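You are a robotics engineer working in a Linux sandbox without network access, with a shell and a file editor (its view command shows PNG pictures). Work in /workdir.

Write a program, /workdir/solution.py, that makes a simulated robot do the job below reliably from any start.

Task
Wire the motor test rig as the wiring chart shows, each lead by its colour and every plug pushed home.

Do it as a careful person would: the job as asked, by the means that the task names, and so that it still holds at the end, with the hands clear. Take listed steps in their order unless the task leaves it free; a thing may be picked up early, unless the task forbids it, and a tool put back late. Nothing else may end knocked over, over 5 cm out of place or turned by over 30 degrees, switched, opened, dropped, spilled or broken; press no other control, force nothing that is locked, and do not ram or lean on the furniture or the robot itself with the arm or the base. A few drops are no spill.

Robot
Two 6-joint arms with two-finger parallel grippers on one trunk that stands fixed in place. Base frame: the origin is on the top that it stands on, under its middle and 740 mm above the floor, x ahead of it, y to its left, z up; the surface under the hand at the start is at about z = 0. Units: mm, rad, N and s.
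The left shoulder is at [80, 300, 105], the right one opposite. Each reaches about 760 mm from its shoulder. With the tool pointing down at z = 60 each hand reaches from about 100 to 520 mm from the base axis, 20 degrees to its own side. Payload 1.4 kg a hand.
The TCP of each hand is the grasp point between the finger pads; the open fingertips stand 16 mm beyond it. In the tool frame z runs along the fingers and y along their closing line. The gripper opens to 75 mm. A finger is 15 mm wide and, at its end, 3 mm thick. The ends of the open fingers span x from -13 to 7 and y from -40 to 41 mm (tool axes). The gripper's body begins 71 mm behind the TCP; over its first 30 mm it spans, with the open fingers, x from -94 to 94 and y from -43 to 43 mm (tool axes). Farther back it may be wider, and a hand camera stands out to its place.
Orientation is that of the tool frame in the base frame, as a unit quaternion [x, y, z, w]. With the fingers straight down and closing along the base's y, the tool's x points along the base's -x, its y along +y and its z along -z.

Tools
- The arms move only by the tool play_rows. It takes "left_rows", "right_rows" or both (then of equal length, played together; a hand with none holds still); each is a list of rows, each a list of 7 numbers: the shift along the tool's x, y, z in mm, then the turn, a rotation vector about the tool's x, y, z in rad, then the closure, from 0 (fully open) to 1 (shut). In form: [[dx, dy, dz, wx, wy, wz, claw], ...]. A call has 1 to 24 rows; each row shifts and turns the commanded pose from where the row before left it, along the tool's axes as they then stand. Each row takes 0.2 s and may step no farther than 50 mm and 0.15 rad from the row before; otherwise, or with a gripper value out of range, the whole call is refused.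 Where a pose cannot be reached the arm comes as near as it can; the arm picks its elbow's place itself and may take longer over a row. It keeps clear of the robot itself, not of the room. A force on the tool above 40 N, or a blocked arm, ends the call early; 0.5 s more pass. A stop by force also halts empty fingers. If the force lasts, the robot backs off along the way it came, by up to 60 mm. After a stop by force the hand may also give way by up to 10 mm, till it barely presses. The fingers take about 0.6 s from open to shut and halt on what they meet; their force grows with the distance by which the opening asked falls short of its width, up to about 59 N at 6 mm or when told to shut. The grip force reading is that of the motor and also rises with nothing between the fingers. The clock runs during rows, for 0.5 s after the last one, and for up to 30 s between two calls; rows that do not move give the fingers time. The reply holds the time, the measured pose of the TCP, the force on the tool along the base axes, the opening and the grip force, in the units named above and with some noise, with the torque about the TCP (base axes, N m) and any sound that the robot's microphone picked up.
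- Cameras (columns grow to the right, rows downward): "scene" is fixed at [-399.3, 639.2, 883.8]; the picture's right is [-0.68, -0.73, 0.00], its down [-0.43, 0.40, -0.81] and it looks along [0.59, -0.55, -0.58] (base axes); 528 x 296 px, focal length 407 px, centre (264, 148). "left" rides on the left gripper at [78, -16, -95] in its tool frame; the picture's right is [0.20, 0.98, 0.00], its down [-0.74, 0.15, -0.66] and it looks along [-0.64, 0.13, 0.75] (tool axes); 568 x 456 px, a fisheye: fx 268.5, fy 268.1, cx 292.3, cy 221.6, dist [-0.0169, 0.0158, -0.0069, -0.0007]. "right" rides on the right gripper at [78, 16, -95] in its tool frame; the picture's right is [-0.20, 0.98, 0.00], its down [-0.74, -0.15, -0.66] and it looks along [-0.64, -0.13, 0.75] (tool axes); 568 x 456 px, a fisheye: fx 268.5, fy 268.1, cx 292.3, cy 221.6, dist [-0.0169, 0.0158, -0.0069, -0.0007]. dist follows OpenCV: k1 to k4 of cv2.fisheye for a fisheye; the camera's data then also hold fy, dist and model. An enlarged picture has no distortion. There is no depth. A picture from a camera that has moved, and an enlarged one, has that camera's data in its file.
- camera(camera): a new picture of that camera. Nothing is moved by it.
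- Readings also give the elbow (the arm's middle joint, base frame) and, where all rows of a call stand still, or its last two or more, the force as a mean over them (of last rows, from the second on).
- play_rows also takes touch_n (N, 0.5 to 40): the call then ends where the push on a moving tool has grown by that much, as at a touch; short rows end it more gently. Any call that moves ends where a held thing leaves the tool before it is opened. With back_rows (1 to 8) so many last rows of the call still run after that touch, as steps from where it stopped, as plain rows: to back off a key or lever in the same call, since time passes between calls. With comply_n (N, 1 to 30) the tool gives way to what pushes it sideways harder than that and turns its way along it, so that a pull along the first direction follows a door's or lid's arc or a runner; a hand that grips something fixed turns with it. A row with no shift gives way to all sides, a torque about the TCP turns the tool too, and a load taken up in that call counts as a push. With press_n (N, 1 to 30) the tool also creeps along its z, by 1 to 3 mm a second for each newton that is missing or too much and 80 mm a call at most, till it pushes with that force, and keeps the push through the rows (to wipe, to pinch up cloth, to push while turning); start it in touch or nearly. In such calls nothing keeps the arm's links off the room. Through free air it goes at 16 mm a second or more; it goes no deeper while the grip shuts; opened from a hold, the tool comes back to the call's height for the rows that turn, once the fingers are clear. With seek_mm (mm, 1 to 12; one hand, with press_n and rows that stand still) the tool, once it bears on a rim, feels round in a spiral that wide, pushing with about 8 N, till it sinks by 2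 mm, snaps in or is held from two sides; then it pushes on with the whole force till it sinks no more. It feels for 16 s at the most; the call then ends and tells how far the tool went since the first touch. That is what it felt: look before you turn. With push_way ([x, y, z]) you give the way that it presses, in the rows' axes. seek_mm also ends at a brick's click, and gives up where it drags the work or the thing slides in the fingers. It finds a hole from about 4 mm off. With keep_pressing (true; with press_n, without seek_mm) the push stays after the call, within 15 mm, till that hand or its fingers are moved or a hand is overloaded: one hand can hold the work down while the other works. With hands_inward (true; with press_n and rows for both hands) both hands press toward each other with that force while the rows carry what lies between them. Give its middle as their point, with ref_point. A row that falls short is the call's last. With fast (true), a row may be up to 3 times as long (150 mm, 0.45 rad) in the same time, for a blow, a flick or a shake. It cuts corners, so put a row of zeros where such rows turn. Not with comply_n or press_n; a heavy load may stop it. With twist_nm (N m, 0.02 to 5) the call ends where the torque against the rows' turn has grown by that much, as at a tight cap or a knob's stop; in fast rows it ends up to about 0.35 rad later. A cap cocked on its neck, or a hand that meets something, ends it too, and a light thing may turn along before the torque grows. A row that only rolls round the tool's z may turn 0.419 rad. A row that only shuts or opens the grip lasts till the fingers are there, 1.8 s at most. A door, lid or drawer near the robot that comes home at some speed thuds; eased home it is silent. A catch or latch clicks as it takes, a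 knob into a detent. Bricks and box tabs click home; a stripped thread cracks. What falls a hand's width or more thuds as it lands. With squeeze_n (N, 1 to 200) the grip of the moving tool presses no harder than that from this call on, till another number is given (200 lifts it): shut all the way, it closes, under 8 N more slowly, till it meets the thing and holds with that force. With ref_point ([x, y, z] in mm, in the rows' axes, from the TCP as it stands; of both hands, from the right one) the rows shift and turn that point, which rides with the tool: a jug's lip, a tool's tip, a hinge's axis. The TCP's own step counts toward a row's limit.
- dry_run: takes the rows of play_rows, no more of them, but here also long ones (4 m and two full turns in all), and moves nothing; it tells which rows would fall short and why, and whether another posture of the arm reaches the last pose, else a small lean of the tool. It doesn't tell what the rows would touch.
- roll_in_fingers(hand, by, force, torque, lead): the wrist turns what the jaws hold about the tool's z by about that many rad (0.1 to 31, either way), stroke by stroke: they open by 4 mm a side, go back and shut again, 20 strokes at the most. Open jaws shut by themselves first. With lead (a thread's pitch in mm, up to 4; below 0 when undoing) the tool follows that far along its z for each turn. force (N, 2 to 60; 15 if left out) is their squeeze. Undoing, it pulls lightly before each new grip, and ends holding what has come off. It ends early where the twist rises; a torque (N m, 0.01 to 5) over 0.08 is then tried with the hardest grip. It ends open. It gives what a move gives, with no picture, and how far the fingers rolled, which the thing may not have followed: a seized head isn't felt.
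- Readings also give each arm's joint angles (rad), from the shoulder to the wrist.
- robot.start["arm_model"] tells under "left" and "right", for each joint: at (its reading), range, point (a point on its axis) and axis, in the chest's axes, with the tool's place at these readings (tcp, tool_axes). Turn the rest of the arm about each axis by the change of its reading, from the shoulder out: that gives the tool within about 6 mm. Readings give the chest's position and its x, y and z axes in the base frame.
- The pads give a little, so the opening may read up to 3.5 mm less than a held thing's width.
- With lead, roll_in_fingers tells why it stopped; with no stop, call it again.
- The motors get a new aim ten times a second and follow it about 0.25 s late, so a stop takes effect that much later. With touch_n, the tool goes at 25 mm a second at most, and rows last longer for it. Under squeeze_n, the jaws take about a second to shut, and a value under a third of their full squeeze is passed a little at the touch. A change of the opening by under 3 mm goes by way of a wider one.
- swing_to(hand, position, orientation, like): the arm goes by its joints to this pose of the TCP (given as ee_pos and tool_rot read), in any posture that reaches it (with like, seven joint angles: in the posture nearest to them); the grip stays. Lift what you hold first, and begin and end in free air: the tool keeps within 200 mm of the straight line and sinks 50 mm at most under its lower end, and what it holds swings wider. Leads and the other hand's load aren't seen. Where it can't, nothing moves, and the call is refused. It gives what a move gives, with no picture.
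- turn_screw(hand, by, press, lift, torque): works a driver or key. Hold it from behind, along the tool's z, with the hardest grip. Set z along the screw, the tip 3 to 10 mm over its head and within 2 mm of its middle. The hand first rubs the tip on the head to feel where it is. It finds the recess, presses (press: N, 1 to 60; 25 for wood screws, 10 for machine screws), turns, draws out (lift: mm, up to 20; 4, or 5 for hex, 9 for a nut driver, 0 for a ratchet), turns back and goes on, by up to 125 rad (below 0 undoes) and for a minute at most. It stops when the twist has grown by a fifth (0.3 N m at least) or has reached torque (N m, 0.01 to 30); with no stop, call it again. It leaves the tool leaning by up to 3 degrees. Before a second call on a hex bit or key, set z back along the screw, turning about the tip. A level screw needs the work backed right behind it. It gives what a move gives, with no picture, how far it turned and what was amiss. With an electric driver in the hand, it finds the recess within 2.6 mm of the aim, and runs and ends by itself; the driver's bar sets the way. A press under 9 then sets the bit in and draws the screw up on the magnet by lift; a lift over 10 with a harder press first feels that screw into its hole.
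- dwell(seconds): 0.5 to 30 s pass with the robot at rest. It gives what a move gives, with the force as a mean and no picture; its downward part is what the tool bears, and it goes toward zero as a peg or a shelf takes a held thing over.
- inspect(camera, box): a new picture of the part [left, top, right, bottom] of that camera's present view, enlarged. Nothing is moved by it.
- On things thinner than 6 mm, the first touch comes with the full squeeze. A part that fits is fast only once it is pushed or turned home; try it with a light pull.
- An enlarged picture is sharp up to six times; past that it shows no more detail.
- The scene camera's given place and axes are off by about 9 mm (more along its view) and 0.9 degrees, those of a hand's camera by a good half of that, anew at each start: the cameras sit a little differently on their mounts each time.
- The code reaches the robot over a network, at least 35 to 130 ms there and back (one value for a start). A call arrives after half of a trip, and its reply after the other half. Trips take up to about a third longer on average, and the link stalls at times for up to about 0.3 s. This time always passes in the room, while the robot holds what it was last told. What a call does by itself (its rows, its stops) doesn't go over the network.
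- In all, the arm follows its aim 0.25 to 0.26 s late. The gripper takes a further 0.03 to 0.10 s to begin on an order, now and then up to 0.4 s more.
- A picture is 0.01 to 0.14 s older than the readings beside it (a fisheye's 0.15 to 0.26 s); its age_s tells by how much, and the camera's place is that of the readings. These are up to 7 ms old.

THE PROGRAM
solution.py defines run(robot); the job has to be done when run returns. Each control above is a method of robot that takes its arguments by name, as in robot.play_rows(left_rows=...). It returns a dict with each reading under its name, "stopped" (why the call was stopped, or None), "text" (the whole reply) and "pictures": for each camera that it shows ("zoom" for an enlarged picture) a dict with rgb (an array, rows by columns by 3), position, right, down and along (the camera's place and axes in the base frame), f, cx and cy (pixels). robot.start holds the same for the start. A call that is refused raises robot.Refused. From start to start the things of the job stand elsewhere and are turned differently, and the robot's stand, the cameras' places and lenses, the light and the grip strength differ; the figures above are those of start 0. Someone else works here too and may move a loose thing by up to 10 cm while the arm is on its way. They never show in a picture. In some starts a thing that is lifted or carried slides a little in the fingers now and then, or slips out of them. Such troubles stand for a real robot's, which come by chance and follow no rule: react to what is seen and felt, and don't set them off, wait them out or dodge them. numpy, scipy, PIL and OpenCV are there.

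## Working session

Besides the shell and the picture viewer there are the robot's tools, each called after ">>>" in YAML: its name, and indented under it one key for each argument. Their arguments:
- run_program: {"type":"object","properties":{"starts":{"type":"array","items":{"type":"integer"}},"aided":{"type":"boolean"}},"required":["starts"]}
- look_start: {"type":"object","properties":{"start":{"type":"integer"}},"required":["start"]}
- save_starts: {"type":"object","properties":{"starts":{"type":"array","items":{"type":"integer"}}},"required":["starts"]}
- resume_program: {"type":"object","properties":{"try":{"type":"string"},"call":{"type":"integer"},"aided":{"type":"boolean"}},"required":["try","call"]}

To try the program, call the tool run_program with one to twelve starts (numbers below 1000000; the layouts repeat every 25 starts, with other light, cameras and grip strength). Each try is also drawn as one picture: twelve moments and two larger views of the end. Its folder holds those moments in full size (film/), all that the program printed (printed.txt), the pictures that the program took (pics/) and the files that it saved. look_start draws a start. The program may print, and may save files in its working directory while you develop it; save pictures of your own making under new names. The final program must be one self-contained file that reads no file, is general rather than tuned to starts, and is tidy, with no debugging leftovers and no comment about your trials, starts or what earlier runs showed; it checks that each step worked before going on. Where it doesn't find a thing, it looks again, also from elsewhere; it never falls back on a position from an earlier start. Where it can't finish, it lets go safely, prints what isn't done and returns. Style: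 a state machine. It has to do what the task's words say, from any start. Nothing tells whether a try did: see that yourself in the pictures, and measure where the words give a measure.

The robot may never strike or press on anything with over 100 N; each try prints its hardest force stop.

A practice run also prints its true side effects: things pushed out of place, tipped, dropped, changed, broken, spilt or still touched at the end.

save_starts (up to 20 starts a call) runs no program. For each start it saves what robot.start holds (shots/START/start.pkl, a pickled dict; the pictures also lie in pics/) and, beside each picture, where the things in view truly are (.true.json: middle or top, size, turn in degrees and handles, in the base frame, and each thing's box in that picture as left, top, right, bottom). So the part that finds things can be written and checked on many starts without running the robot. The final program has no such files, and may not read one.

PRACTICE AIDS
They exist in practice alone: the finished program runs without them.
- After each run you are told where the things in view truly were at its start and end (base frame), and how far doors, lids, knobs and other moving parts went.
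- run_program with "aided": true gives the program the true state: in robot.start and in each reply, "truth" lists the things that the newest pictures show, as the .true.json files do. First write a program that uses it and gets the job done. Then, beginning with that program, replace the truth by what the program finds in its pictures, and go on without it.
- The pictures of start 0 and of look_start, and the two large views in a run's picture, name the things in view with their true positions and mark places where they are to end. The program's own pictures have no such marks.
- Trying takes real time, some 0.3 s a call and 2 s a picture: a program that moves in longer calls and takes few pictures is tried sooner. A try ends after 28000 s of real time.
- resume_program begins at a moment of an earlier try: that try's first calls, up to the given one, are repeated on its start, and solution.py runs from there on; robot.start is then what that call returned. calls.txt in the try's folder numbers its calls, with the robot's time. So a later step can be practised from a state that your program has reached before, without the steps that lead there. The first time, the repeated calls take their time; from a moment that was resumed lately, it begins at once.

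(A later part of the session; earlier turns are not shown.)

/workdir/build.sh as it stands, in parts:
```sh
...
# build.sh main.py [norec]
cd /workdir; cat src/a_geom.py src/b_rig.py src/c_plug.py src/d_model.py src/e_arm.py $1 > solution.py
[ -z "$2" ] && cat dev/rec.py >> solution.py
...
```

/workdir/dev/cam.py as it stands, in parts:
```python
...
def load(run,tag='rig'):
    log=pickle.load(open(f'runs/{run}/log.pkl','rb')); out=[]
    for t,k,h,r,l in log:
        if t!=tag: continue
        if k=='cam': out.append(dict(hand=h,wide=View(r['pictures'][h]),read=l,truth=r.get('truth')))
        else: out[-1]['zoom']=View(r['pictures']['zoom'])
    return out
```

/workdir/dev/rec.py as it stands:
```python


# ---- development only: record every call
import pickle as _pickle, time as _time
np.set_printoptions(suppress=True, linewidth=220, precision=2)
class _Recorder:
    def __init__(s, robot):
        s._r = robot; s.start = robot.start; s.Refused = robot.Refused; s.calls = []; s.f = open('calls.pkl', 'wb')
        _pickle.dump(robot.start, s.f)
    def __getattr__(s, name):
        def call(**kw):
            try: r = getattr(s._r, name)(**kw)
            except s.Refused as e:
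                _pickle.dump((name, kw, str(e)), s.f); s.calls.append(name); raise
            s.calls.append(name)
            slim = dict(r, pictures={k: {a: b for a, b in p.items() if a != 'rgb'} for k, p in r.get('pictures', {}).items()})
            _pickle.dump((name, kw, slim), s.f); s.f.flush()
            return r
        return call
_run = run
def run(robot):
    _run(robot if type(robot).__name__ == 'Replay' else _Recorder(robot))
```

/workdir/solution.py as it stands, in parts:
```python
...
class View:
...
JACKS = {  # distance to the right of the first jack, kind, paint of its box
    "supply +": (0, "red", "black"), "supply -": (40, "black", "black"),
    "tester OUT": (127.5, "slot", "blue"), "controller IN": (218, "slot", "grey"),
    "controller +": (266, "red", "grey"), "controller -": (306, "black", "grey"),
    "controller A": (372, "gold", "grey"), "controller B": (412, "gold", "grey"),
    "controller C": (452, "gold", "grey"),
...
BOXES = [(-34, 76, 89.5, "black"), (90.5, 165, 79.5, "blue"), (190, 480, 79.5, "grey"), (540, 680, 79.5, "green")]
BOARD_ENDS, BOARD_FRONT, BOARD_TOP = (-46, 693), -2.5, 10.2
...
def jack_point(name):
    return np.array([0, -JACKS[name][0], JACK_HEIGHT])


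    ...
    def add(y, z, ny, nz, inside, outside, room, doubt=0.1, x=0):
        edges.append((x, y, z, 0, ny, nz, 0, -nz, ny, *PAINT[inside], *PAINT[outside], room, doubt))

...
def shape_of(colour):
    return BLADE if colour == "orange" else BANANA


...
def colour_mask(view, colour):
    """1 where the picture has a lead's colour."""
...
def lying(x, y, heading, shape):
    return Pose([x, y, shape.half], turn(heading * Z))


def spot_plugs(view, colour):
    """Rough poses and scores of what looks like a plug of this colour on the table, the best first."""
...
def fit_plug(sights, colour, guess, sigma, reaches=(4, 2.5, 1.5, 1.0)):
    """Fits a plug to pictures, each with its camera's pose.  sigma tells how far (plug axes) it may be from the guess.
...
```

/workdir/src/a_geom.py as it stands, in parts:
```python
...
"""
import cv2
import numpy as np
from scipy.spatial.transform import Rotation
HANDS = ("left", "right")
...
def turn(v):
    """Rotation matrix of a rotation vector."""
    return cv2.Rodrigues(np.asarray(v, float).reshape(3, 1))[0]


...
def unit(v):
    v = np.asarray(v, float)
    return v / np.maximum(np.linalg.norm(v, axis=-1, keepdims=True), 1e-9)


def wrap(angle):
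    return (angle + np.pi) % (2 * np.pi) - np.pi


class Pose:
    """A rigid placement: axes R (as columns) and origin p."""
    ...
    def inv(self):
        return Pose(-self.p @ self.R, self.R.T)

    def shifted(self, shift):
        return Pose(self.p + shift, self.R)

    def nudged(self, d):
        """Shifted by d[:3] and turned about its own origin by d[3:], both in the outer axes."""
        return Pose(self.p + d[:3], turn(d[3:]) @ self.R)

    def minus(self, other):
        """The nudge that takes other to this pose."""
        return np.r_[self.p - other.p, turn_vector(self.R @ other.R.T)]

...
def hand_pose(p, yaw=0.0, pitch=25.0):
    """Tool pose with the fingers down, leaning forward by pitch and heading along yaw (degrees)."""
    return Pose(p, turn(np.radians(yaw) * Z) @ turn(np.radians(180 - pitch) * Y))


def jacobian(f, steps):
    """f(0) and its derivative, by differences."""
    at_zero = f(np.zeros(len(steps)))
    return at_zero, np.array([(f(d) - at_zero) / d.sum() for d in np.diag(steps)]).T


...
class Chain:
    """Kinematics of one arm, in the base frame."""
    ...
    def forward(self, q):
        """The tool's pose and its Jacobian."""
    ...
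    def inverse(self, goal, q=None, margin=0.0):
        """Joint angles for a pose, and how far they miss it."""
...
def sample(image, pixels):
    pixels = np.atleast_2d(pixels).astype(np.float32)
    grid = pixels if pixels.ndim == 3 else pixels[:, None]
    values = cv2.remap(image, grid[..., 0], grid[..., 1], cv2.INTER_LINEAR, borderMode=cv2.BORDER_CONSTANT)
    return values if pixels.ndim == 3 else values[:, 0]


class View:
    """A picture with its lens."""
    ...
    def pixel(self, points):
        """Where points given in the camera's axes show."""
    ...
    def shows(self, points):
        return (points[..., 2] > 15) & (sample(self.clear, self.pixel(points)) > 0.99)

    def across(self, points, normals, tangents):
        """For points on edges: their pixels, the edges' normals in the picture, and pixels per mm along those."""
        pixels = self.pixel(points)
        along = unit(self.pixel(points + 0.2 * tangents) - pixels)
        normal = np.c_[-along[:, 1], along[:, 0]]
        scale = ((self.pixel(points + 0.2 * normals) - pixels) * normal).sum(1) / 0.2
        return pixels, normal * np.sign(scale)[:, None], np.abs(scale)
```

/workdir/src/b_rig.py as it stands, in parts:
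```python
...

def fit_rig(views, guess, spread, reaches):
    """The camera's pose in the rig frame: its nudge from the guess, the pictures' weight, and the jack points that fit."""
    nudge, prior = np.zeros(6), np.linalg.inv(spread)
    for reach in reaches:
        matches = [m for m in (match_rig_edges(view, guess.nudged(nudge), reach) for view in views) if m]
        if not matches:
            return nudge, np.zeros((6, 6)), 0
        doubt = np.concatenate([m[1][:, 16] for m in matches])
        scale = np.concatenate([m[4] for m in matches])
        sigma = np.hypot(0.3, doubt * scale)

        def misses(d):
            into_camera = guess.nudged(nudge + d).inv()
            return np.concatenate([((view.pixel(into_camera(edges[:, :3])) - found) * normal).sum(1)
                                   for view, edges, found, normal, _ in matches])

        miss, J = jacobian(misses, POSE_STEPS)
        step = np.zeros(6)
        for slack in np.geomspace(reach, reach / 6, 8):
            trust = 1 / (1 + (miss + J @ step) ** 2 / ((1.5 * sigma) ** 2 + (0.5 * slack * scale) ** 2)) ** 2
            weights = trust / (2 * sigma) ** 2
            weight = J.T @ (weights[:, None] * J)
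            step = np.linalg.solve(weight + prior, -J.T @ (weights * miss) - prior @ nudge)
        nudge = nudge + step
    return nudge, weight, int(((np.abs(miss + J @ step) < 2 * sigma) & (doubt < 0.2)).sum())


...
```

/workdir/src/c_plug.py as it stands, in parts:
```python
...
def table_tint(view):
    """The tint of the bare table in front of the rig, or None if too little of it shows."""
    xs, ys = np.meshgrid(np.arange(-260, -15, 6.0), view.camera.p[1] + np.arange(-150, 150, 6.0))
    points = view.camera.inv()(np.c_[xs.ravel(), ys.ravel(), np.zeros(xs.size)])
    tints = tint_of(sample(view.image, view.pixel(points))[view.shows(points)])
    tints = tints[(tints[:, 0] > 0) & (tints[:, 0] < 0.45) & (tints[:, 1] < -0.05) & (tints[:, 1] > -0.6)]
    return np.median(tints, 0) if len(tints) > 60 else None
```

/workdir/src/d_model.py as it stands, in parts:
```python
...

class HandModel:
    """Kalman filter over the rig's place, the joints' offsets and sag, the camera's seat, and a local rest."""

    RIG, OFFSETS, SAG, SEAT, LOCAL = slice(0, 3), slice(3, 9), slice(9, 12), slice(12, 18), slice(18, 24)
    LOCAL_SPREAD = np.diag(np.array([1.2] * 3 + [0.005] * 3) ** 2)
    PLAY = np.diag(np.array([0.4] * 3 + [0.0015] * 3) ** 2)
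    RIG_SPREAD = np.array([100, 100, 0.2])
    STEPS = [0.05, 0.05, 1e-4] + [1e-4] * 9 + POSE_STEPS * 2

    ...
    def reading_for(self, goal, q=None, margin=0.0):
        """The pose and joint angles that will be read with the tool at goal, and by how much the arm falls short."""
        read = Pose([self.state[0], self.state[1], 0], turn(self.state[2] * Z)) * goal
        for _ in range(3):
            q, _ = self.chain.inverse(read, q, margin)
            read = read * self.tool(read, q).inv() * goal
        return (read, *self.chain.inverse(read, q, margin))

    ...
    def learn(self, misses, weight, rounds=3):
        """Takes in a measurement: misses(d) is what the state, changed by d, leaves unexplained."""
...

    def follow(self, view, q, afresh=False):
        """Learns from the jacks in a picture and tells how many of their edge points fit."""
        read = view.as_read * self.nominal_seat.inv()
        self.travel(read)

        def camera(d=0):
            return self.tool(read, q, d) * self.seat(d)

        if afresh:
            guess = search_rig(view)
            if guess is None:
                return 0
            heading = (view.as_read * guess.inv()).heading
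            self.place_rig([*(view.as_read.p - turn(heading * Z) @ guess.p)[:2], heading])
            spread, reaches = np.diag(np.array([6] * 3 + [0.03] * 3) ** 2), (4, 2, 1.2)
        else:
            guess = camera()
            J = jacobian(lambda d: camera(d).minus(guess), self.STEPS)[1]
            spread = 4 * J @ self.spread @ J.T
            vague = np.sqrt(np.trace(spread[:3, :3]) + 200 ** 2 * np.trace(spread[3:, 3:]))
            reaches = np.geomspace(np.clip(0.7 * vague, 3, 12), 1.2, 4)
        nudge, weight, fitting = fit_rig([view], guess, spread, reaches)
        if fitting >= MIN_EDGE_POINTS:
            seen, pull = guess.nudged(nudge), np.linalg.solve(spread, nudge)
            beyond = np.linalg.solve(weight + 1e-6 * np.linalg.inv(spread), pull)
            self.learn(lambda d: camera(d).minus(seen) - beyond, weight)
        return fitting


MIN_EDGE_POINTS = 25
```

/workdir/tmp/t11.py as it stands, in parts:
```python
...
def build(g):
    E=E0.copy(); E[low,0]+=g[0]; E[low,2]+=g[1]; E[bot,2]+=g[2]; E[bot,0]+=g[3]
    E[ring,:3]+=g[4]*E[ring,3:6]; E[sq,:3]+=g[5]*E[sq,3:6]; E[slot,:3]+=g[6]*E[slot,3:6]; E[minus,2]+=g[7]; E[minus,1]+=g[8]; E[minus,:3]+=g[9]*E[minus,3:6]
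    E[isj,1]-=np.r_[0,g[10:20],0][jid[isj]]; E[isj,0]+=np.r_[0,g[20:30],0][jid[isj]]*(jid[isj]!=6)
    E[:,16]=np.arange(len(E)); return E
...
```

View /workdir/tmp/a.png

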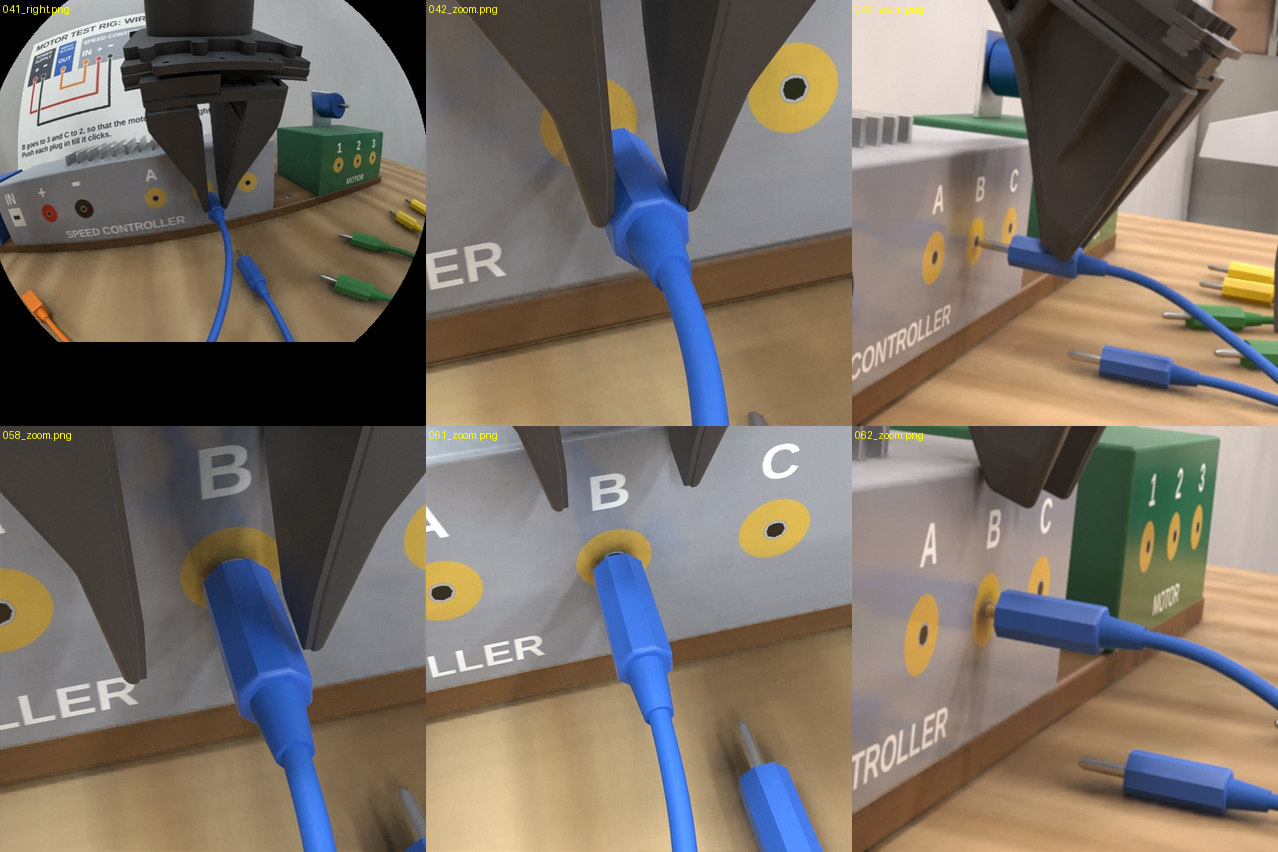

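```bash
cd /workdir && python3 - <<'E'
import re
p='src/d_model.py'; s=open(p).read()
s=s.replace('''    def follow(self, view, q, afresh=False):
        """Learns from the jacks in a picture and tells how many of their edge points fit."""
        read = view.as_read * self.nominal_seat.inv()''','''    def follow(self, views, q, afresh=False):
        """Learns from the jacks in pictures from one place and tells how many of their edge points fit."""
        view = views[0]
        read = view.as_read * self.nominal_seat.inv()''')
s=s.replace("fit_rig([view], guess","fit_rig(views, guess")
s=s.replace('''

MIN_EDGE_POINTS = 25''','')
s=s.replace('''class HandModel:''','''MIN_EDGE_POINTS = 25


class HandModel:''')
open(p,'w').write(s.rstrip()+'\n')
p='src/a_geom.py'; s=open(p).read()
s=s.replace('import cv2\n','import copy\n\nimport cv2\n')
s=s.replace('''    def across(self''','''    def without(self, parts, margin):
        """The same picture with these convex parts (camera axes) and a margin in mm around them left out."""
        hidden = np.zeros(self.clear.shape, np.uint8)
        for part in parts:
            points = filled(part)
            if (points[:, 2] > 5).any():
                pixels = np.clip(self.pixel(points[points[:, 2] > 5]), -5000, 5000)
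                cv2.fillConvexPoly(hidden, cv2.convexHull(pixels.round().astype(np.int32)), 1)
        view = copy.copy(self)
        view.clear = self.clear * (cv2.distanceTransform(1 - hidden, cv2.DIST_L2, 3) > margin * self.focal[0] / 120)
        return view

    def across(self''')
s=s.replace('''def jacobian(f''','''def filled(corners, count=7):
    """Points on all the lines between the corners of a convex part."""
    first, second = np.triu_indices(len(corners), 1)
    return np.linspace(corners[first], corners[second], count).reshape(-1, 3)


def jacobian(f''')
open(p,'w').write(s)
E
cat > src/e_arm.py <<'E'


# ---------------------------------------------------------------- one arm

FULL_OPENING = 75.0
FINGER = [np.array(part, float) for part in (  # convex parts of the finger on +y, when shut, in the tool frame
    [(7, 0, 16), (7, 3.4, 16), (-1, 0, 14.5), (-1, 3, 14.5), (-9, 0, 7), (-22, 0, -9), (-22, 6, -9), (7, 0, -9), (7, 8, -9)],
    [(-22, 0, -9), (-22, 6, -9), (7, 0, -9), (7, 8, -9), (8, 25.5, -54), (8, 25.5, -75), (8, 0, -75), (-65, 0, -75), (-50, 25, -75)])]
FINGERTIP = np.array([6, 1.7, 16])
PALM = np.array([(x, y, z) for x in (0, -90) for y in (-62, 62) for z in (-70, -135)], float)
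CAMERA_HOUSING = np.array([(x, y, z) for x in (40, 94) for y in (-40, 40) for z in (-75, -125)], float)
STIFFNESS = np.array([300, 330, 330, 11, 11, 11]) * 1000.0  # of the joints, N mm per rad


def hand_parts(opening):
    return [(part + opening / 2 * Y) * (1, side, 1) for part in FINGER for side in (-1, 1)] + [PALM]


class Arm:
    """Moves one hand in the rig frame and takes its pictures."""

    def __init__(self, robot, hand):
        self.robot, self.hand, self.reply = robot, hand, robot.start
        self.side = 1 if hand == "left" else -1
        chain = Chain(robot.start["arm_model"][hand], np.array(robot.start["chest position"], float))
        self.model = HandModel(chain, self.read.inv() * View(robot.start["pictures"][hand]).as_read)
        self.aim = self.read  # what would be read if nothing held the hand back
        self.closure = 0.0
        self.wood = None
        self.clicked = False

    def reading(self, name):
        return self.reply[f"{self.hand}_{name}"]

    @property
    def read(self):
        return Pose(self.reading("ee_pos"), Rotation.from_quat(self.reading("tool_rot")).as_matrix())

    @property
    def q(self):
        return np.array(self.reading("joint angles"), float)[self.model.chain.joints]

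    @property
    def width(self):
        return self.reading("gripper_width")

    @property
    def tool(self):
        return self.model.tool(self.read, self.q)

    def reaches(self, *goals, margin=0.04):
        return all(self.model.reading_for(goal, margin=margin)[2] < 1 for goal in goals)

    def steer(self, *aims, step=35, rest=1):
        """Takes the aim through these poses of the base frame.  Tells whether it got there without a stop."""
        rows = []
        for aim in aims:
            way = aim.minus(self.aim)
            count = max(1, int(np.ceil(max(np.linalg.norm(way[:3]) / step, np.linalg.norm(way[3:]) / 0.13))))
            for _ in range(count):
                rows.append(np.r_[way[:3] @ self.aim.R, way[3:] @ self.aim.R] / count)
                self.aim = self.aim.nudged(way / count)
        rows = [[float(v) for v in (*row, self.closure)] for row in rows + [np.zeros(6)] * rest]
        for first in range(0, len(rows), 24):
            self.reply = self.robot.play_rows(**{f"{self.hand}_rows": rows[first:first + 24]})
            self.clicked |= any(line.startswith("heard") and ("snap" in line or "click" in line)
                                for line in self.reply["text"].splitlines())
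            if self.reply["stopped"]:
                self.aim = self.read
                return False
        return True

    def move(self, *goals, **pace):
        """Goes through these tool poses in straight lines."""
        return self.steer(*(self.model.reading_for(goal, self.q)[0] for goal in goals), **pace)

    def correct(self, goal, step=12):
        """Goes to a tool pose nearby, making up for how far the hand trails its aim."""
        lag = self.read.minus(self.aim)
        self.aim = self.aim.nudged(lag / max(1, np.linalg.norm(lag[:3]) / 10, np.linalg.norm(lag[3:]) / 0.06))
        return self.move(goal, step=step)

    def bear(self, goal, force, point, step=4):
        """Aims so that the soft joints, with the tool at goal, exert this force at this point."""
        reading, q, _ = self.model.reading_for(goal, self.q)
        into_base = reading.R @ goal.R.T
        pose, J = self.model.chain.forward(q)
        torques = J.T @ np.r_[into_base @ force, into_base @ np.cross(point - goal.p, force)]
        return self.steer(self.model.chain.forward(q + torques / STIFFNESS)[0] * pose.inv() * reading, step=step)

    def open_to(self, opening):
        """Sets the opening for the moves that follow."""
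        self.closure = float(np.clip(1 - opening / FULL_OPENING, 0, 1))

    def grip(self, opening):
        self.open_to(opening)
        return self.steer(rest=3)

    def find_fingertips(self, views):
        """Learns the camera's seat from the open fingertips, which stay dark in pictures from different places."""
        view = views[0]
        grey = np.max([v.image.mean(2) / np.median(v.image.mean(2)[v.clear > 0]) for v in views], 0)
        down, found = hand_pose([0, 0, 0], 0, 30).R.T @ -Z, []
        tips = [(FINGERTIP + self.width / 2 * Y) * (1, side, 1) for side in (-1, 1)]
        for tip in tips:
            guess, lower = view.pixel(self.model.seat().inv()([tip, tip + down]))
            along, per_mm = unit(lower - guess), np.linalg.norm(lower - guess)
            a, b = np.mgrid[-30:16:0.1, -22:22:0.1] * per_mm
            pixels = guess + a[..., None] * along + b[..., None] * (-along[1], along[0])
            patch = sample(grey.astype(np.float32), pixels)
            dark, light = np.percentile(patch[:200], 10), np.percentile(patch[200:], 60)
            labels = cv2.connectedComponents((patch < 0.55 * dark + 0.45 * light).astype(np.uint8))[1]
            if light < 1.5 * dark or not labels[:40].any():
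                return False
            finger = labels == np.bincount(labels[:40].ravel())[1:].argmax() + 1
            last = np.flatnonzero(finger.any(1)).max()
            columns = np.flatnonzero(finger[max(0, last - 12)])
            if last > len(finger) - 5 or not 15 < np.ptp(columns) < 70:
                return False
            found.append(pixels[last, int(round(columns.mean()))])
        self.model.learn(lambda d: (view.pixel(self.model.seat(d).inv()(tips)) - found).ravel(), np.eye(4) / 0.5 ** 2)
        return True

    def enlarge(self, wide, point, size):
        """An enlarged picture of so many mm around a point in the camera's axes."""
        half = min(size / 2 * wide.focal[0] / np.linalg.norm(point), 200)
        rows, columns = wide.clear.shape
        u, v = np.clip(wide.pixel(point), half + 1, (columns - half - 1, rows - half - 1))
        box = [int(round(value)) for value in (u - half, v - half, u + half, v + half)]
        return View(self.robot.inspect(camera=self.hand, box=box)["pictures"]["zoom"])

    def look(self, point=None, size=70, plugs=(), afresh=False):
        """A wide picture or, with a point of the rig frame, an enlarged one.  Both tell the hand where it is.

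        plugs are the convex parts (rig frame) of what stands before the jacks.
        """
        into_camera, seat = (self.tool * self.model.seat()).inv(), self.model.seat().inv()
        hand = [seat(part) for part in hand_parts(self.width)]
        views = [View(self.robot.camera(camera=self.hand)["pictures"][self.hand]).without(hand, 2.0)]
        if point is not None:
            views.append(self.enlarge(views[0], into_camera(point), size).without(hand, 0.5))
        covers = [into_camera(part) for part in plugs]
        fitting = self.model.follow([view.without(covers, 1.5) for view in views], self.q, afresh)
        tool = self.model.tool(views[0].as_read * self.model.nominal_seat.inv(), self.q)
        for view in views:
            view.tool, view.camera, view.fitting = tool, tool * self.model.seat(), fitting
        wood = table_tint(views[0])
        views[-1].wood = self.wood = self.wood if wood is None else wood
        return views[-1]
E
python3 - <<'E'
import os; os.chdir('/workdir')
exec(open('tmp/lib.py').read()); exec(open('src/e_arm.py').read())
st=pickle.load(open('shots/0/start.pkl','rb'))
for h,s in (('left',1),('right',-1)):
    ch=Chain(st['arm_model'][h],np.array(st['chest position'],float)); print(ch.limits.T, ch.home)
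    for p,yaw,pitch in (((230,400,190),20,15),((250,420,190),25,15),((260,380,200),20,10),((220,420,190),30,10),((200,440,190),40,10)):
        q,m=ch.inverse(hand_pose((p[0],s*p[1],p[2]),s*yaw,pitch),margin=.05); print(h,p,q,round(m,1))
for i in range(25):
    T=json.load(open(f'shots/{i}/pics/000_scene.true.json'))['things']
    print(i,sorted({t['name'] for t in T if 'plug' not in t['name'] and 'lead' not in t['name']}))  if i<3 else 0
E
```

```text
[[-2.58 -1.54  0.03 -1.54  0.03 -2.06]
 [ 3.02  2.06  3.05  1.54  3.11  2.06]] [0.   0.44 1.26 1.45 1.57 0.01]
left (230, 400, 190) [-0.53 -0.32  1.81  1.39  1.52 -0.18] 0.0
left (250, 420, 190) [-0.56 -0.22  1.74  1.35  1.54 -0.12] 0.0
left (260, 380, 200) [-0.38 -0.16  1.66  1.47  1.57 -0.03] 0.0
left (220, 420, 190) [-0.64 -0.23  1.75  1.45  1.55 -0.11] 0.0
left (200, 440, 190) [-0.78 -0.24  1.76  1.45  1.56 -0.08] 0.0
[[-2.58 -1.54  0.03 -1.54  0.03 -2.06]
 [ 3.02  2.06  3.05  1.54  3.11  2.06]] [0.   0.43 1.27 1.43 1.57 0.01]
right (230, 400, 190) [-0.53 -0.32  1.81  1.39  1.52 -0.18] 0.0
right (250, 420, 190) [-0.56 -0.22  1.74  1.36  1.54 -0.12] 0.0
right (260, 380, 200) [-0.38 -0.16  1.66  1.47  1.57 -0.03] 0.0
right (220, 420, 190) [-0.64 -0.23  1.75  1.45  1.55 -0.11] 0.0
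right (200, 440, 190) [-0.78 -0.24  1.76  1.45  1.56 -0.08] 0.0
0 []
1 []
2 []
```

```bash
cd /workdir && cat > src/f_plan.py <<'E'


# ---------------------------------------------------------------- planning

WIRING = {  # the chart: each lead's left and right jack
    "red": ("supply +", "controller +"), "black": ("supply -", "controller -"),
    "orange": ("tester OUT", "controller IN"), "yellow": ("controller A", "motor 1"),
    "blue": ("controller B", "motor 3"), "green": ("controller C", "motor 2"),
}
LEAD_OF = {jack: colour for colour, jacks in WIRING.items() for jack in jacks}
CABLE_LENGTH = 380.0
OPENING = 21.0
RIG_BLOCKS = [((0, -last, 0), (120, -first, top)) for first, last, top, _ in BOXES] + [
    ((0, -BOARD_ENDS[1], 0), (130, -BOARD_ENDS[0], 13)),  # board
    ((15, -480, 0), (120, -90, 102)),  # knob and cooling fins
    ((8, -645, 0), (110, -575, 135)),  # motor
    ((110, -700, 0), (200, 50, 400))]  # chart
HAND_POINTS = np.vstack([filled(part) for part in hand_parts(OPENING) + [CAMERA_HOUSING]])
GRIPS = sorted(  # cost, distance from the body's rear, pitch, yaw
    (0.25 * (back - 6) + abs(pitch - 30) / 10 + abs(wrap(np.radians(2 * yaw))) * 3 + 4 * (abs(yaw) > 90), back, pitch, yaw)
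    for back in (6, 9, 13, 17, 21) for pitch in (30, 36, 20, 5) for yaw in (0, -15, 15, -30, 30, 180))


def seated_pose(jack, roll=0.0):
    return Pose(jack_point(jack), turn(np.radians(roll) * X))


def staged_pose(jack):
    """Where a plug is held to be looked at against the bare table."""
    return Pose(jack_point(jack) + (-80, 0, 10), turn(np.radians(15) * Y))


def grip_on(plug, shape, back, pitch, yaw):
    """The tool's pose with the fingertips just under the plug's axis, back mm from its body's rear."""
    hand = hand_pose([0, 0, 0], np.degrees(plug.heading) + yaw, pitch)
    return hand.shifted(plug((back - shape.body) * X) + (0.8 - shape.half) * Z - hand.R @ (FINGERTIP * (1, 0, 1)))


def clearance(tool, seated):
    """The least distance from the hand to the rig and to the plugs in these jacks."""
    blocks = RIG_BLOCKS + [(jack_point(jack) - (42, 6, 6), jack_point(jack) + (0, 6, 6)) for jack in seated]
    low, high = np.array(blocks).transpose(1, 0, 2)
    points = tool(HAND_POINTS)[:, None]
    return np.linalg.norm(np.maximum(0, np.maximum(low - points, points - high)), axis=2).min()


def clutter(view, tool):
    """The share of the fingertips' way over the table that is taken by other plugs and cables."""
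    tip = tool(FINGERTIP * (1, 0, 1))
    ahead, across = np.cross(tool.R[:, 1], Z), tool.R[:, 1]
    spots = np.array([tip + a * ahead + side * b * across + 1.5 * Z
                      for a in np.arange(-3, 10, 1.5) for b in (9.5, 11.5, 13.5) for side in (-1, 1)])
    if not hasattr(view, "leads"):
        view.leads = np.max([colour_mask(view, colour) for colour in WIRING], 0) * view.clear
    return sample(view.leads, view.pixel(view.camera.inv()(spots))).mean()


def cable_between(first, second):
    """Roughly where the cable between two plugs will lie."""
    t = np.linspace(0, 1, 40)[:, None]
    for bow in np.arange(0, 300, 15.0):
        a, b, c, d = first(-36 * X), first(-(36 + bow) * X), second(-(36 + bow) * X), second(-36 * X)
        curve = (1 - t) ** 3 * a + 3 * t * (1 - t) * ((1 - t) * b + t * c) + t ** 3 * d
        if np.linalg.norm(np.diff(curve, axis=0), axis=1).sum() > CABLE_LENGTH:
            break
    return curve[:, :2]


def way_in(arm, held, jack, seated):
    """How far to roll a plug held like this so that the arm can push it home, or None if it cannot."""
    for roll in (0,) if LEAD_OF[jack] == "orange" else (0, 12, 22, 32):
        home = seated_pose(jack, -arm.side * roll) * held.inv()
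        if clearance(home, set(seated) - {jack}) > 2.5 and arm.reaches(home, home.shifted(-30 * X), margin=0.07):
            return -arm.side * roll
    return None


def way_to_grasp(arm, plug, jack, seated, view=None):
    """The best grip of this arm on a plug: cost, tool pose, and whether it will do to plug in.  None if there is none."""
    shape, best, judged = shape_of(LEAD_OF[jack]), None, {}
    for cost, back, pitch, yaw in GRIPS:
        if best and cost >= best[0]:
            break
        tool = grip_on(plug, shape, back, pitch, yaw)
        cost += 30 * clutter(view, tool) if view else 0
        if best and cost >= best[0] or min(clearance(tool.shifted(up * Z), seated) for up in (0, 25)) < 3:
            continue
        if (pitch, yaw) not in judged:
            judged[pitch, yaw] = arm.reaches(tool, tool.shifted(25 * Z))
        if not judged[pitch, yaw]:
            continue
        if (back, pitch) not in judged:
            level = Pose(shape.half * Z)
            judged[back, pitch, "in"] = way_in(arm, grip_on(level, shape, back, pitch, 0).inv() * level, jack, seated)
        roll = judged[back, pitch, "in"] if abs(yaw) < 90 else None
        cost += 5 if roll is None else abs(roll) / 20
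        if not best or cost < best[0]:
            best = cost, tool, roll is not None
    return best
E
python3 - <<'E'
p='/workdir/src/f_plan.py'; s=open(p).read()
s=s.replace('''    shape, best, judged = shape_of(LEAD_OF[jack]), None, {}
''','''    shape, best = shape_of(LEAD_OF[jack]), None

    @functools.cache
    def in_reach(pitch, yaw):
        tool = grip_on(plug, shape, 10, pitch, yaw)
        return arm.reaches(tool, tool.shifted(25 * Z))

    @functools.cache
    def roll_for(back, pitch):
        return way_in(arm, grip_on(Pose(), shape, back, pitch, 0).inv(), jack, seated)

''')
a=s.index("        if (pitch, yaw) not in judged"); b=s.index("        cost += 5 if roll")
s=s[:a]+'''        if not in_reach(pitch, yaw):
            continue
        roll = roll_for(back, pitch) if abs(yaw) < 90 else None
'''+s[b:]
open(p,'w').write(s)
p='/workdir/src/a_geom.py'; s=open(p).read()
s=s.replace("import copy\n","import copy\nimport functools\n"); open(p,'w').write(s)
E
cat > src/g_job.py <<'E'


# ---------------------------------------------------------------- the job

SURVEY = [((295, 135, 170), 0, 30), ((300, 300, 170), -15, 20), ((350, 150, 100), -20, 25)]  # base frame, left hand
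FURTHER_SURVEY = [((270, 200, 200), 0, 35), ((290, 40, 170), 0, 30), ((320, 220, 150), -10, 25)]
PARKED = ((230, 410, 190), 25, 15)
ON_TABLE = [4, 4, 0.1, 0.01, 0.01, 0.2]  # how far a plug may be from where it was spotted, in its own axes
TRIES_PER_JACK = 7
PECKS = [(0, 0), (0, 0), (0, 1.3), (0, -1.3), (1.3, 0), (-1.3, 0)]


def base_pose(arm, place):
    (x, y, z), yaw, pitch = place
    return hand_pose((x, arm.side * y, z), arm.side * yaw, pitch)


class Job:
    """The state machine.  Each state is a method that returns the next one."""

    def __init__(self, robot):
        self.arms = [Arm(robot, hand) for hand in HANDS]
        self.arm = None  # the one at work; the other is parked
        self.loose = {colour: [] for colour in WIRING}  # poses of the plugs seen on the table
        self.seated = set()
        self.tries = dict.fromkeys(JACKS, 0)
        self.scans = 0
        self.jack = self.plug = self.held = self.roll = self.overview = None
        self.pecks = 0

    def run(self):
        state = self.survey
        while state:
            note(self, "STATE", state.__name__, self.jack)  # dev
            state = state()

    # ------------------------------------------------------------ helpers

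    @property
    def colour(self):
        return LEAD_OF[self.jack]

    @property
    def shape(self):
        return shape_of(self.colour)

    @property
    def holding(self):
        return self.arm.closure == 1 and 7 < self.arm.width < 15

    def open_jacks(self, colour):
        return [jack for jack in WIRING[colour] if jack not in self.seated]

    def look(self, point=None, size=70):
        plugs = [seated_pose(jack)(part) for jack in self.seated for part in shape_of(LEAD_OF[jack]).parts[:2]]
        if self.held:
            plugs += [(self.arm.tool * self.held)(part) for part in self.shape.parts]
        return self.arm.look(point, size, plugs)

    def rise(self):
        """The waypoint that takes the hand up and away from the rig."""
        x, y, z = self.arm.tool.p
        return Pose((min(x, -70), y, max(z, 105)), self.arm.tool.R)

    def employ(self, arm):
        """Parks the hand at work if another one is to take over."""
        if self.arm not in (None, arm):
            self.arm.move(self.rise())
            self.arm.steer(base_pose(self.arm, PARKED))
        self.arm = arm

    def look_over(self, x, y):
        """Looks down on a place of the table and notes the loose plugs around it."""
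        self.arm.open_to(OPENING)
        self.arm.move(self.rise(), hand_pose((np.clip(x - 20, -230, -100), y, 130), 0, 12))
        view = self.overview = self.look()
        for colour, known in self.loose.items():
            wanted = len(self.open_jacks(colour))
            spots = spot_plugs(view, colour) if wanted else []
            seen = [fit_plug([(view, view.camera)], colour, plug, ON_TABLE)[0] for plug, score in spots
                    if score > 0.62 and abs(plug.p[1] - y) < 220 and -850 < plug.p[1] < 150][:wanted]
            note(self, "over", colour, view.fitting, [(p.p[:2], round(np.degrees(p.heading)), round(float(s), 2)) for p, s in spots]) if spots else 0  # dev
            unseen = [plug for plug in known if abs(plug.p[1] - y) > 110 or not view.shows(view.camera.inv()([plug.p]))[0]]
            self.loose[colour] = (seen + [a for a in unseen if all(np.linalg.norm(a.p - b.p) > 25 for b in seen)])[:wanted]

    def other_end(self, jack, plug):
        """The pose of the other plug of this lead, if it is known."""
        colour = LEAD_OF[jack]
        ends = [seated_pose(j) for j in WIRING[colour] if j != jack and j in self.seated]
        return next(iter(ends + [other for other in self.loose[colour] if other is not plug]), None)

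    def drawback(self, jack, plug):
        """How much plugging this one in now would hinder the rest."""
        goal, end = seated_pose(jack), self.other_end(jack, plug)
        rest = np.array([other(-20 * X)[:2] for plugs in self.loose.values() for other in plugs if other is not plug]).reshape(-1, 2)
        cost = 2 * self.tries[jack] + np.linalg.norm(goal.p - plug.p) / 300
        cost += 3 * ((np.abs(rest[:, 1] - goal.p[1]) < 40) & (rest[:, 0] > -100)).sum()
        if end:
            gaps = np.linalg.norm(rest[:, None] - cable_between(goal, end)[:-4], axis=2).min(1)
            cost += np.exp(-(gaps / 25) ** 2).sum() + max(0, np.linalg.norm(goal.p - end.p) - 280) / 10
        return cost

    def fit_held(self, view, slack):
        """Measures how the plug sits in the fingers.  Tells whether it was made out."""
        held, share, count = fit_plug([(view, self.arm.model.seat())], self.colour, self.held,
                                      [1.2 * slack, 0.6, 0.8 * slack, 0.02, 0.05 * slack, 0.02])
        note(self, "in hand", (self.held.inv() * held).minus(Pose()) * (1, 1, 1, 57, 57, 57), round(share, 2), count)  # dev
        if share < 0.5 or count < 12:
            return False
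        self.held = held
        return True

    # ------------------------------------------------------------ states

    def survey(self):
        """Each hand finds the rig and learns its own errors."""
        for arm in self.arms:
            for place in SURVEY[:1] + FURTHER_SURVEY:
                arm.steer(base_pose(arm, place))
                views = [arm.look(afresh=True)]
                if views[0].fitting > 100:
                    break
            else:
                print("The rig was not found.")
                return self.finish
            for place in SURVEY[1:]:
                arm.steer(base_pose(arm, place))
                views.append(arm.look())
            found = arm.find_fingertips(views)  # dev
            note(self, arm.hand, [v.fitting for v in views], found, arm.model.state[:3], arm.model.state[12:15])  # dev
            arm.steer(base_pose(arm, SURVEY[1]), base_pose(arm, PARKED))
        return self.scan

    def scan(self):
        """Looks along the table for the loose plugs, from a different distance each time."""
        x = (-100, -200, -60, -150)[self.scans % 4]
        self.scans += 1
        for y in np.arange(-660, 60, 135) + 40 * (self.scans % 2):
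            if all(len(self.loose[colour]) == len(self.open_jacks(colour)) for colour in WIRING):
                break
            view = hand_pose((np.clip(x - 20, -230, -100), y, 130), 0, 12)
            arms = [arm for arm in self.arms if arm.reaches(view)]
            if arms:
                self.employ(min(arms, key=lambda arm: -arm.side * arm.model.reading_for(view)[0].p[1]))
                self.look_over(x, y)
        return self.choose

    def choose(self):
        """Picks the next plug, its jack and the hand."""
        pairs = []
        for colour, plugs in self.loose.items():
            jacks = self.open_jacks(colour)
            if len(plugs) == len(jacks):
                pairs += zip(jacks, sorted(plugs, key=lambda plug: -plug.p[1]))
            elif plugs:
                pairs.append((min(jacks, key=lambda jack: abs(jack_point(jack)[1] - plugs[0].p[1])), plugs[0]))
        pairs = [(jack, plug) for jack, plug in pairs if self.tries[jack] < TRIES_PER_JACK]
        note(self, "pairs", [(j, p.p[:2].round(), round(np.degrees(p.heading)), round(self.drawback(j, p), 1)) for j, p in pairs])  # dev
        for jack, plug in sorted(pairs, key=lambda pair: self.drawback(*pair)):
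            ways = [(way[0] + 0.3 * (arm is not self.arm), arm) for arm in self.arms
                    if (way := way_to_grasp(arm, plug, jack, self.seated))]
            note(self, jack, [(round(c, 1), a.hand) for c, a in ways])  # dev
            if ways:
                self.employ(min(ways, key=lambda way: way[0])[1])
                self.jack, self.plug = jack, plug
                self.tries[jack] += 1
                return self.find
        if len(self.seated) < len(JACKS) and self.scans < 8:
            return self.scan
        return self.finish

    def find(self):
        """Makes sure from above that the plug still lies there."""
        self.look_over(*self.plug.p[:2])
        near = [plug for plug in self.loose[self.colour] if np.linalg.norm(plug.p - self.plug.p) < 30]
        if not near:
            return self.choose
        self.plug = min(near, key=lambda plug: np.linalg.norm(plug.p - self.plug.p))
        return self.grasp

    def grasp(self):
        """Comes down over the plug, looking twice on the way, and takes it."""
        arm, plug, view = self.arm, self.plug, self.overview
        self.loose[self.colour].remove(plug)
        way = way_to_grasp(arm, plug, self.jack, self.seated, view)
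        if not way or not arm.move(way[1].shifted(70 * Z - 15 * X), way[1].shifted(25 * Z)):
            return self.choose
        view = self.look(plug(-15 * X), 80)
        plug, share, count = fit_plug([(view, view.camera)], self.colour, plug, ON_TABLE)
        note(self, "hover", plug.p, round(np.degrees(plug.heading)), round(share, 2), count, view.fitting, (self.plug.inv() * plug).p)  # dev
        way = way_to_grasp(arm, plug, self.jack, self.seated, view)
        if share < 0.4 or not way:
            return self.choose
        note(self, "way", round(way[0], 1), way[2], clutter(view, way[1]))  # dev
        grip = plug.inv() * way[1]
        arm.correct(way[1].shifted(2 * Z))
        view = self.look(plug(-15 * X), 60)
        seen, share, count = fit_plug([(view, view.camera)], self.colour, plug, ON_TABLE)
        note(self, "low", (plug.inv() * seen).p, round(share, 2), count, view.fitting, "err", (seen * grip).minus(arm.tool)[:3])  # dev
        plug = seen if share > 0.5 else plug
        arm.correct(plug * grip)
        arm.grip(0)
        note(self, "shut err", (plug * grip).minus(arm.tool)[:3], arm.width)  # dev
        if not self.holding:
            arm.grip(OPENING)
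            return self.choose
        self.held = between_fingers(arm.tool.inv() * plug)
        self.pecks = 0
        return self.carry

    def carry(self):
        """Takes the plug in front of its jack and sees how it sits in the fingers."""
        arm = self.arm
        plug, staged = arm.tool * self.held, staged_pose(self.jack)
        clear = plug.shifted(8 * Z + min(0, -70 - plug.p[0]) * X)
        high = Pose((*clear.p[:2], 70), clear.R)
        self.roll = way_in(arm, self.held, self.jack, self.seated)
        if self.roll is None:
            return self.set_down
        staged = staged * Pose(R=turn(np.radians(self.roll) * X))
        arm.move(*(pose * self.held.inv() for pose in (clear, high, staged.shifted(14 * Z), staged)), step=25)
        return self.check_grip

    def check_grip(self):
        if not self.holding:
            return self.let_go
        view = self.look((self.arm.tool * self.held)(-20 * X), 60)
        note(self, "staged err", (staged_pose(self.jack).minus(self.arm.tool * self.held)) * (1, 1, 1, 57, 57, 57), view.fitting)  # dev
        if not self.fit_held(view, 1) and not self.fit_held(view, 4):
            return self.set_down
        self.roll = way_in(self.arm, self.held, self.jack, self.seated)
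        return self.set_down if self.roll is None else self.line_up

    def line_up(self):
        """Brings the pin before the hole, by sight."""
        arm = self.arm
        ready = seated_pose(self.jack, self.roll).shifted((-self.shape.pin, *PECKS[self.pecks])) * self.held.inv()
        arm.move(ready.shifted(-14 * X))
        for gap in (7, 4, 4, 4, 4):
            view = self.look(jack_point(self.jack), 110) if gap < 7 else self.look()
            miss = (ready * self.held)(self.shape.pin * X) - (arm.tool * self.held)(self.shape.pin * X)
            note(self, "miss", miss, ready.minus(arm.tool)[3:] * 57, view.fitting)  # dev
            if gap < 7 and np.linalg.norm(miss[1:]) < 0.6:
                break
            arm.correct(ready.shifted(-gap * X))
        return self.push if self.holding else self.let_go

    def push(self):
        """Feeds the pin in and pushes harder by steps till the plug clicks."""
        arm, pin = self.arm, self.shape.pin
        home = seated_pose(self.jack, self.roll).shifted((0, *PECKS[self.pecks])) * self.held.inv()
        arm.clicked = False
        arm.correct(home.shifted((3 - pin) * X), step=4)
        for force in (2, 4, 6, 8, 10, 13, 16, 20):
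            short = max(0, -(arm.tool * self.held).p[0])
            note(self, "push", force, "short", round(short, 1), home.minus(arm.tool) * (1, 1, 1, 57, 57, 57), arm.reading("contact_force"), arm.clicked)  # dev
            if force >= 8 and short > pin - 2 and not arm.clicked:
                break
            goal = home.shifted(min(0, 2 - short) * X)
            if not arm.bear(goal, force * X, (goal * self.held)(pin * X)):
                break
        view = self.look(jack_point(self.jack), 110)  # dev
        note(self, "pushed", home.minus(arm.tool) * (1, 1, 1, 57, 57, 57), (arm.tool * self.held).minus(seated_pose(self.jack))[:3], arm.reading("contact_force"), arm.clicked)  # dev
        if arm.clicked:
            return self.release
        self.pecks += 1
        back = staged_pose(self.jack) * Pose(R=turn(np.radians(self.roll) * X))
        arm.move(home.shifted(-(pin + 12) * X), back * self.held.inv(), step=15)
        return self.check_grip if self.pecks < len(PECKS) else self.set_down

    def release(self):
        """Lets go of the seated plug and sees that it stays."""
        arm = self.arm
        arm.steer(arm.read, step=8)
        arm.grip(OPENING)
        self.held = None
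        self.seated.add(self.jack)
        arm.move(arm.tool * Pose(-25 * Z), hand_pose(jack_point(self.jack) + (-25, 0, 75), 0, 5))
        view = self.look(jack_point(self.jack) - 15 * X, 70)
        plug, share, count = fit_plug([(view, view.camera)], self.colour, seated_pose(self.jack), [3, 0.5, 0.5, 0.3, 0.03, 0.03])
        note(self, "seated", plug.minus(seated_pose(self.jack)) * (1, 1, 1, 57, 57, 57), round(share, 2), count, view.fitting)  # dev
        return self.choose

    def set_down(self):
        """Lays the plug on a free spot, straight and as near its jack as this hand gets, to be taken anew."""
        arm, here = self.arm, self.arm.tool * self.held
        end = self.other_end(self.jack, None)
        others = [plug(-15 * X) for plugs in self.loose.values() for plug in plugs]
        spots = []
        for x in (-90, -125, -160):
            for y in np.linspace(jack_point(self.jack)[1], here.p[1], 7):
                for share in (0, 0.4, 0.7):
                    spot = lying(x, y, share * here.heading, self.shape)
                    crowd = sum(np.exp(-(np.linalg.norm(spot(-15 * X) - other) / 45) ** 2) for other in others)
                    taut = max(0, np.linalg.norm(spot.p - end.p) - 280) if end else 0
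                    cost = abs(y - jack_point(self.jack)[1]) / 100 + 2 * abs(spot.heading) + 4 * crowd + taut / 10
                    spots.append((cost, spot))
        for _, spot in sorted(spots, key=lambda spot: spot[0]):
            tool = spot * self.held.inv()
            if tool(CAMERA_HOUSING)[:, 2].min() > 5 and clearance(tool, self.seated) > 5 and arm.reaches(tool):
                away = here.shifted(8 * Z * (here.p[2] < 30) + min(0, -70 - here.p[0]) * X)
                way = away, Pose((*away.p[:2], 60), away.R), spot.shifted(55 * Z), spot.shifted(12 * Z)
                arm.move(*(pose * self.held.inv() for pose in way), step=25)
                self.look()
                arm.correct(tool.shifted(Z))
                self.loose[self.colour].append(spot)
                break
        return self.let_go

    def let_go(self):
        self.arm.grip(OPENING)
        self.held = None
        self.look_over(*self.arm.tool.p[:2])
        return self.choose

    def finish(self):
        self.employ(None)
        for jack, colour in LEAD_OF.items():
            if jack not in self.seated:
                print(f"Not done: the {colour} lead is not in {jack}.")


def between_fingers(held):
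    """Where a plug (tool frame) comes to lie as the fingers shut on it."""
    along, across = unit(held.R[:, 0] * (1, 0, 1)), np.sign(held.R[1, 1]) * Y
    return Pose(held.p * (1, 0, 1), np.transpose([along, across, np.cross(along, across)]))


def run(robot):
    Job(robot).run()
E
cat > build.sh <<'E'
#!/bin/bash
# build.sh [final]
cd /workdir
if [ "$1" = final ]; then cat src/[a-g]_*.py | grep -v '# dev$' > solution.py
else cat src/[a-g]_*.py dev/rec.py $1 > solution.py; fi
python3 -m py_compile solution.py
E
cat >> dev/rec.py <<'E'
def note(job, *a):
    arm = job.arm or job.arms[0]
    t = max(x.reply['t'] for x in job.arms)
    print(len(getattr(arm.robot, 'calls', ())), f'{t:.0f}s', arm.hand[0], *a, ('STOP ' + str(arm.reply['stopped'])[:90]) if arm.reply.get('stopped') else '', flush=True)
E
./build.sh && python3 - <<'E'
import pickle,time
exec(open('/workdir/solution.py').read())
class R: pass
r=R(); r.start=pickle.load(open('/workdir/shots/0/start.pkl','rb')); print(r.start.keys())
j=Job(r)
for a in j.arms: a.model.state[:3]=(445,245,0)
for jack in JACKS:
    t=time.time(); out=[]
    for a in j.arms:
        w=way_to_grasp(a,lying(-80,jack_point(jack)[1],0.2,shape_of(LEAD_OF[jack])),jack,set()); out.append(w and (round(w[0],1),w[2]))
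    print(jack,out,round(time.time()-t,2), round(clearance(seated_pose(jack)*grip_on(Pose(),shape_of(LEAD_OF[jack]),6,30,0),set(JACKS)-{jack}),1))
E
```

```text
dict_keys(['stopped', 'text', 't', 'left_ee_pos', 'left_tool_rot', 'left_contact_force', 'left_ft_torque', 'left_gripper_width', 'left_gripper_force', 'left_joint angles', 'left_elbow', 'right_ee_pos', 'right_tool_rot', 'right_contact_force', 'right_ft_torque', 'right_gripper_width', 'right_gripper_force', 'right_joint angles', 'right_elbow', 'chest position', 'chest axes', 'pictures', 'arm_model'])
supply + [(np.float64(0.0), True), (np.float64(5.3), True)] 1.26 7.3
supply - [(np.float64(0.0), True), (np.float64(1.7), True)] 0.49 7.3
tester OUT [(np.float64(0.0), True), (np.float64(0.0), True)] 0.05 7.0
controller IN [(np.float64(0.0), True), (np.float64(0.0), True)] 0.03 7.0
controller + [(np.float64(0.0), True), (np.float64(0.0), True)] 0.03 8.1
controller - [(np.float64(0.0), True), (np.float64(0.0), True)] 0.03 8.1
controller A [(np.float64(0.6), True), (np.float64(0.0), True)] 0.09 8.1
controller B [(np.float64(2.2), True), (np.float64(0.0), True)] 0.32 8.1
controller C [(np.float64(4.8), True), (np.float64(0.0), True)] 1.28 8.1
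motor 1 [None, (np.float64(0.0), True)] 1.17 8.1
motor 2 [None, (np.float64(0.0), True)] 1.16 8.1
motor 3 [None, (np.float64(0.0), True)] 1.22 8.1
```

```bash
cd /workdir && python3 - <<'E'
p='src/g_job.py'; s=open(p).read()
s=s.replace("            found = arm.find_fingertips(views)  # dev\n","            arm.find_fingertips(views)\n").replace("[v.fitting for v in views], found, ","[v.fitting for v in views], ")
open(p,'w').write(s)
E
./build.sh
```

```text
(no output)
```

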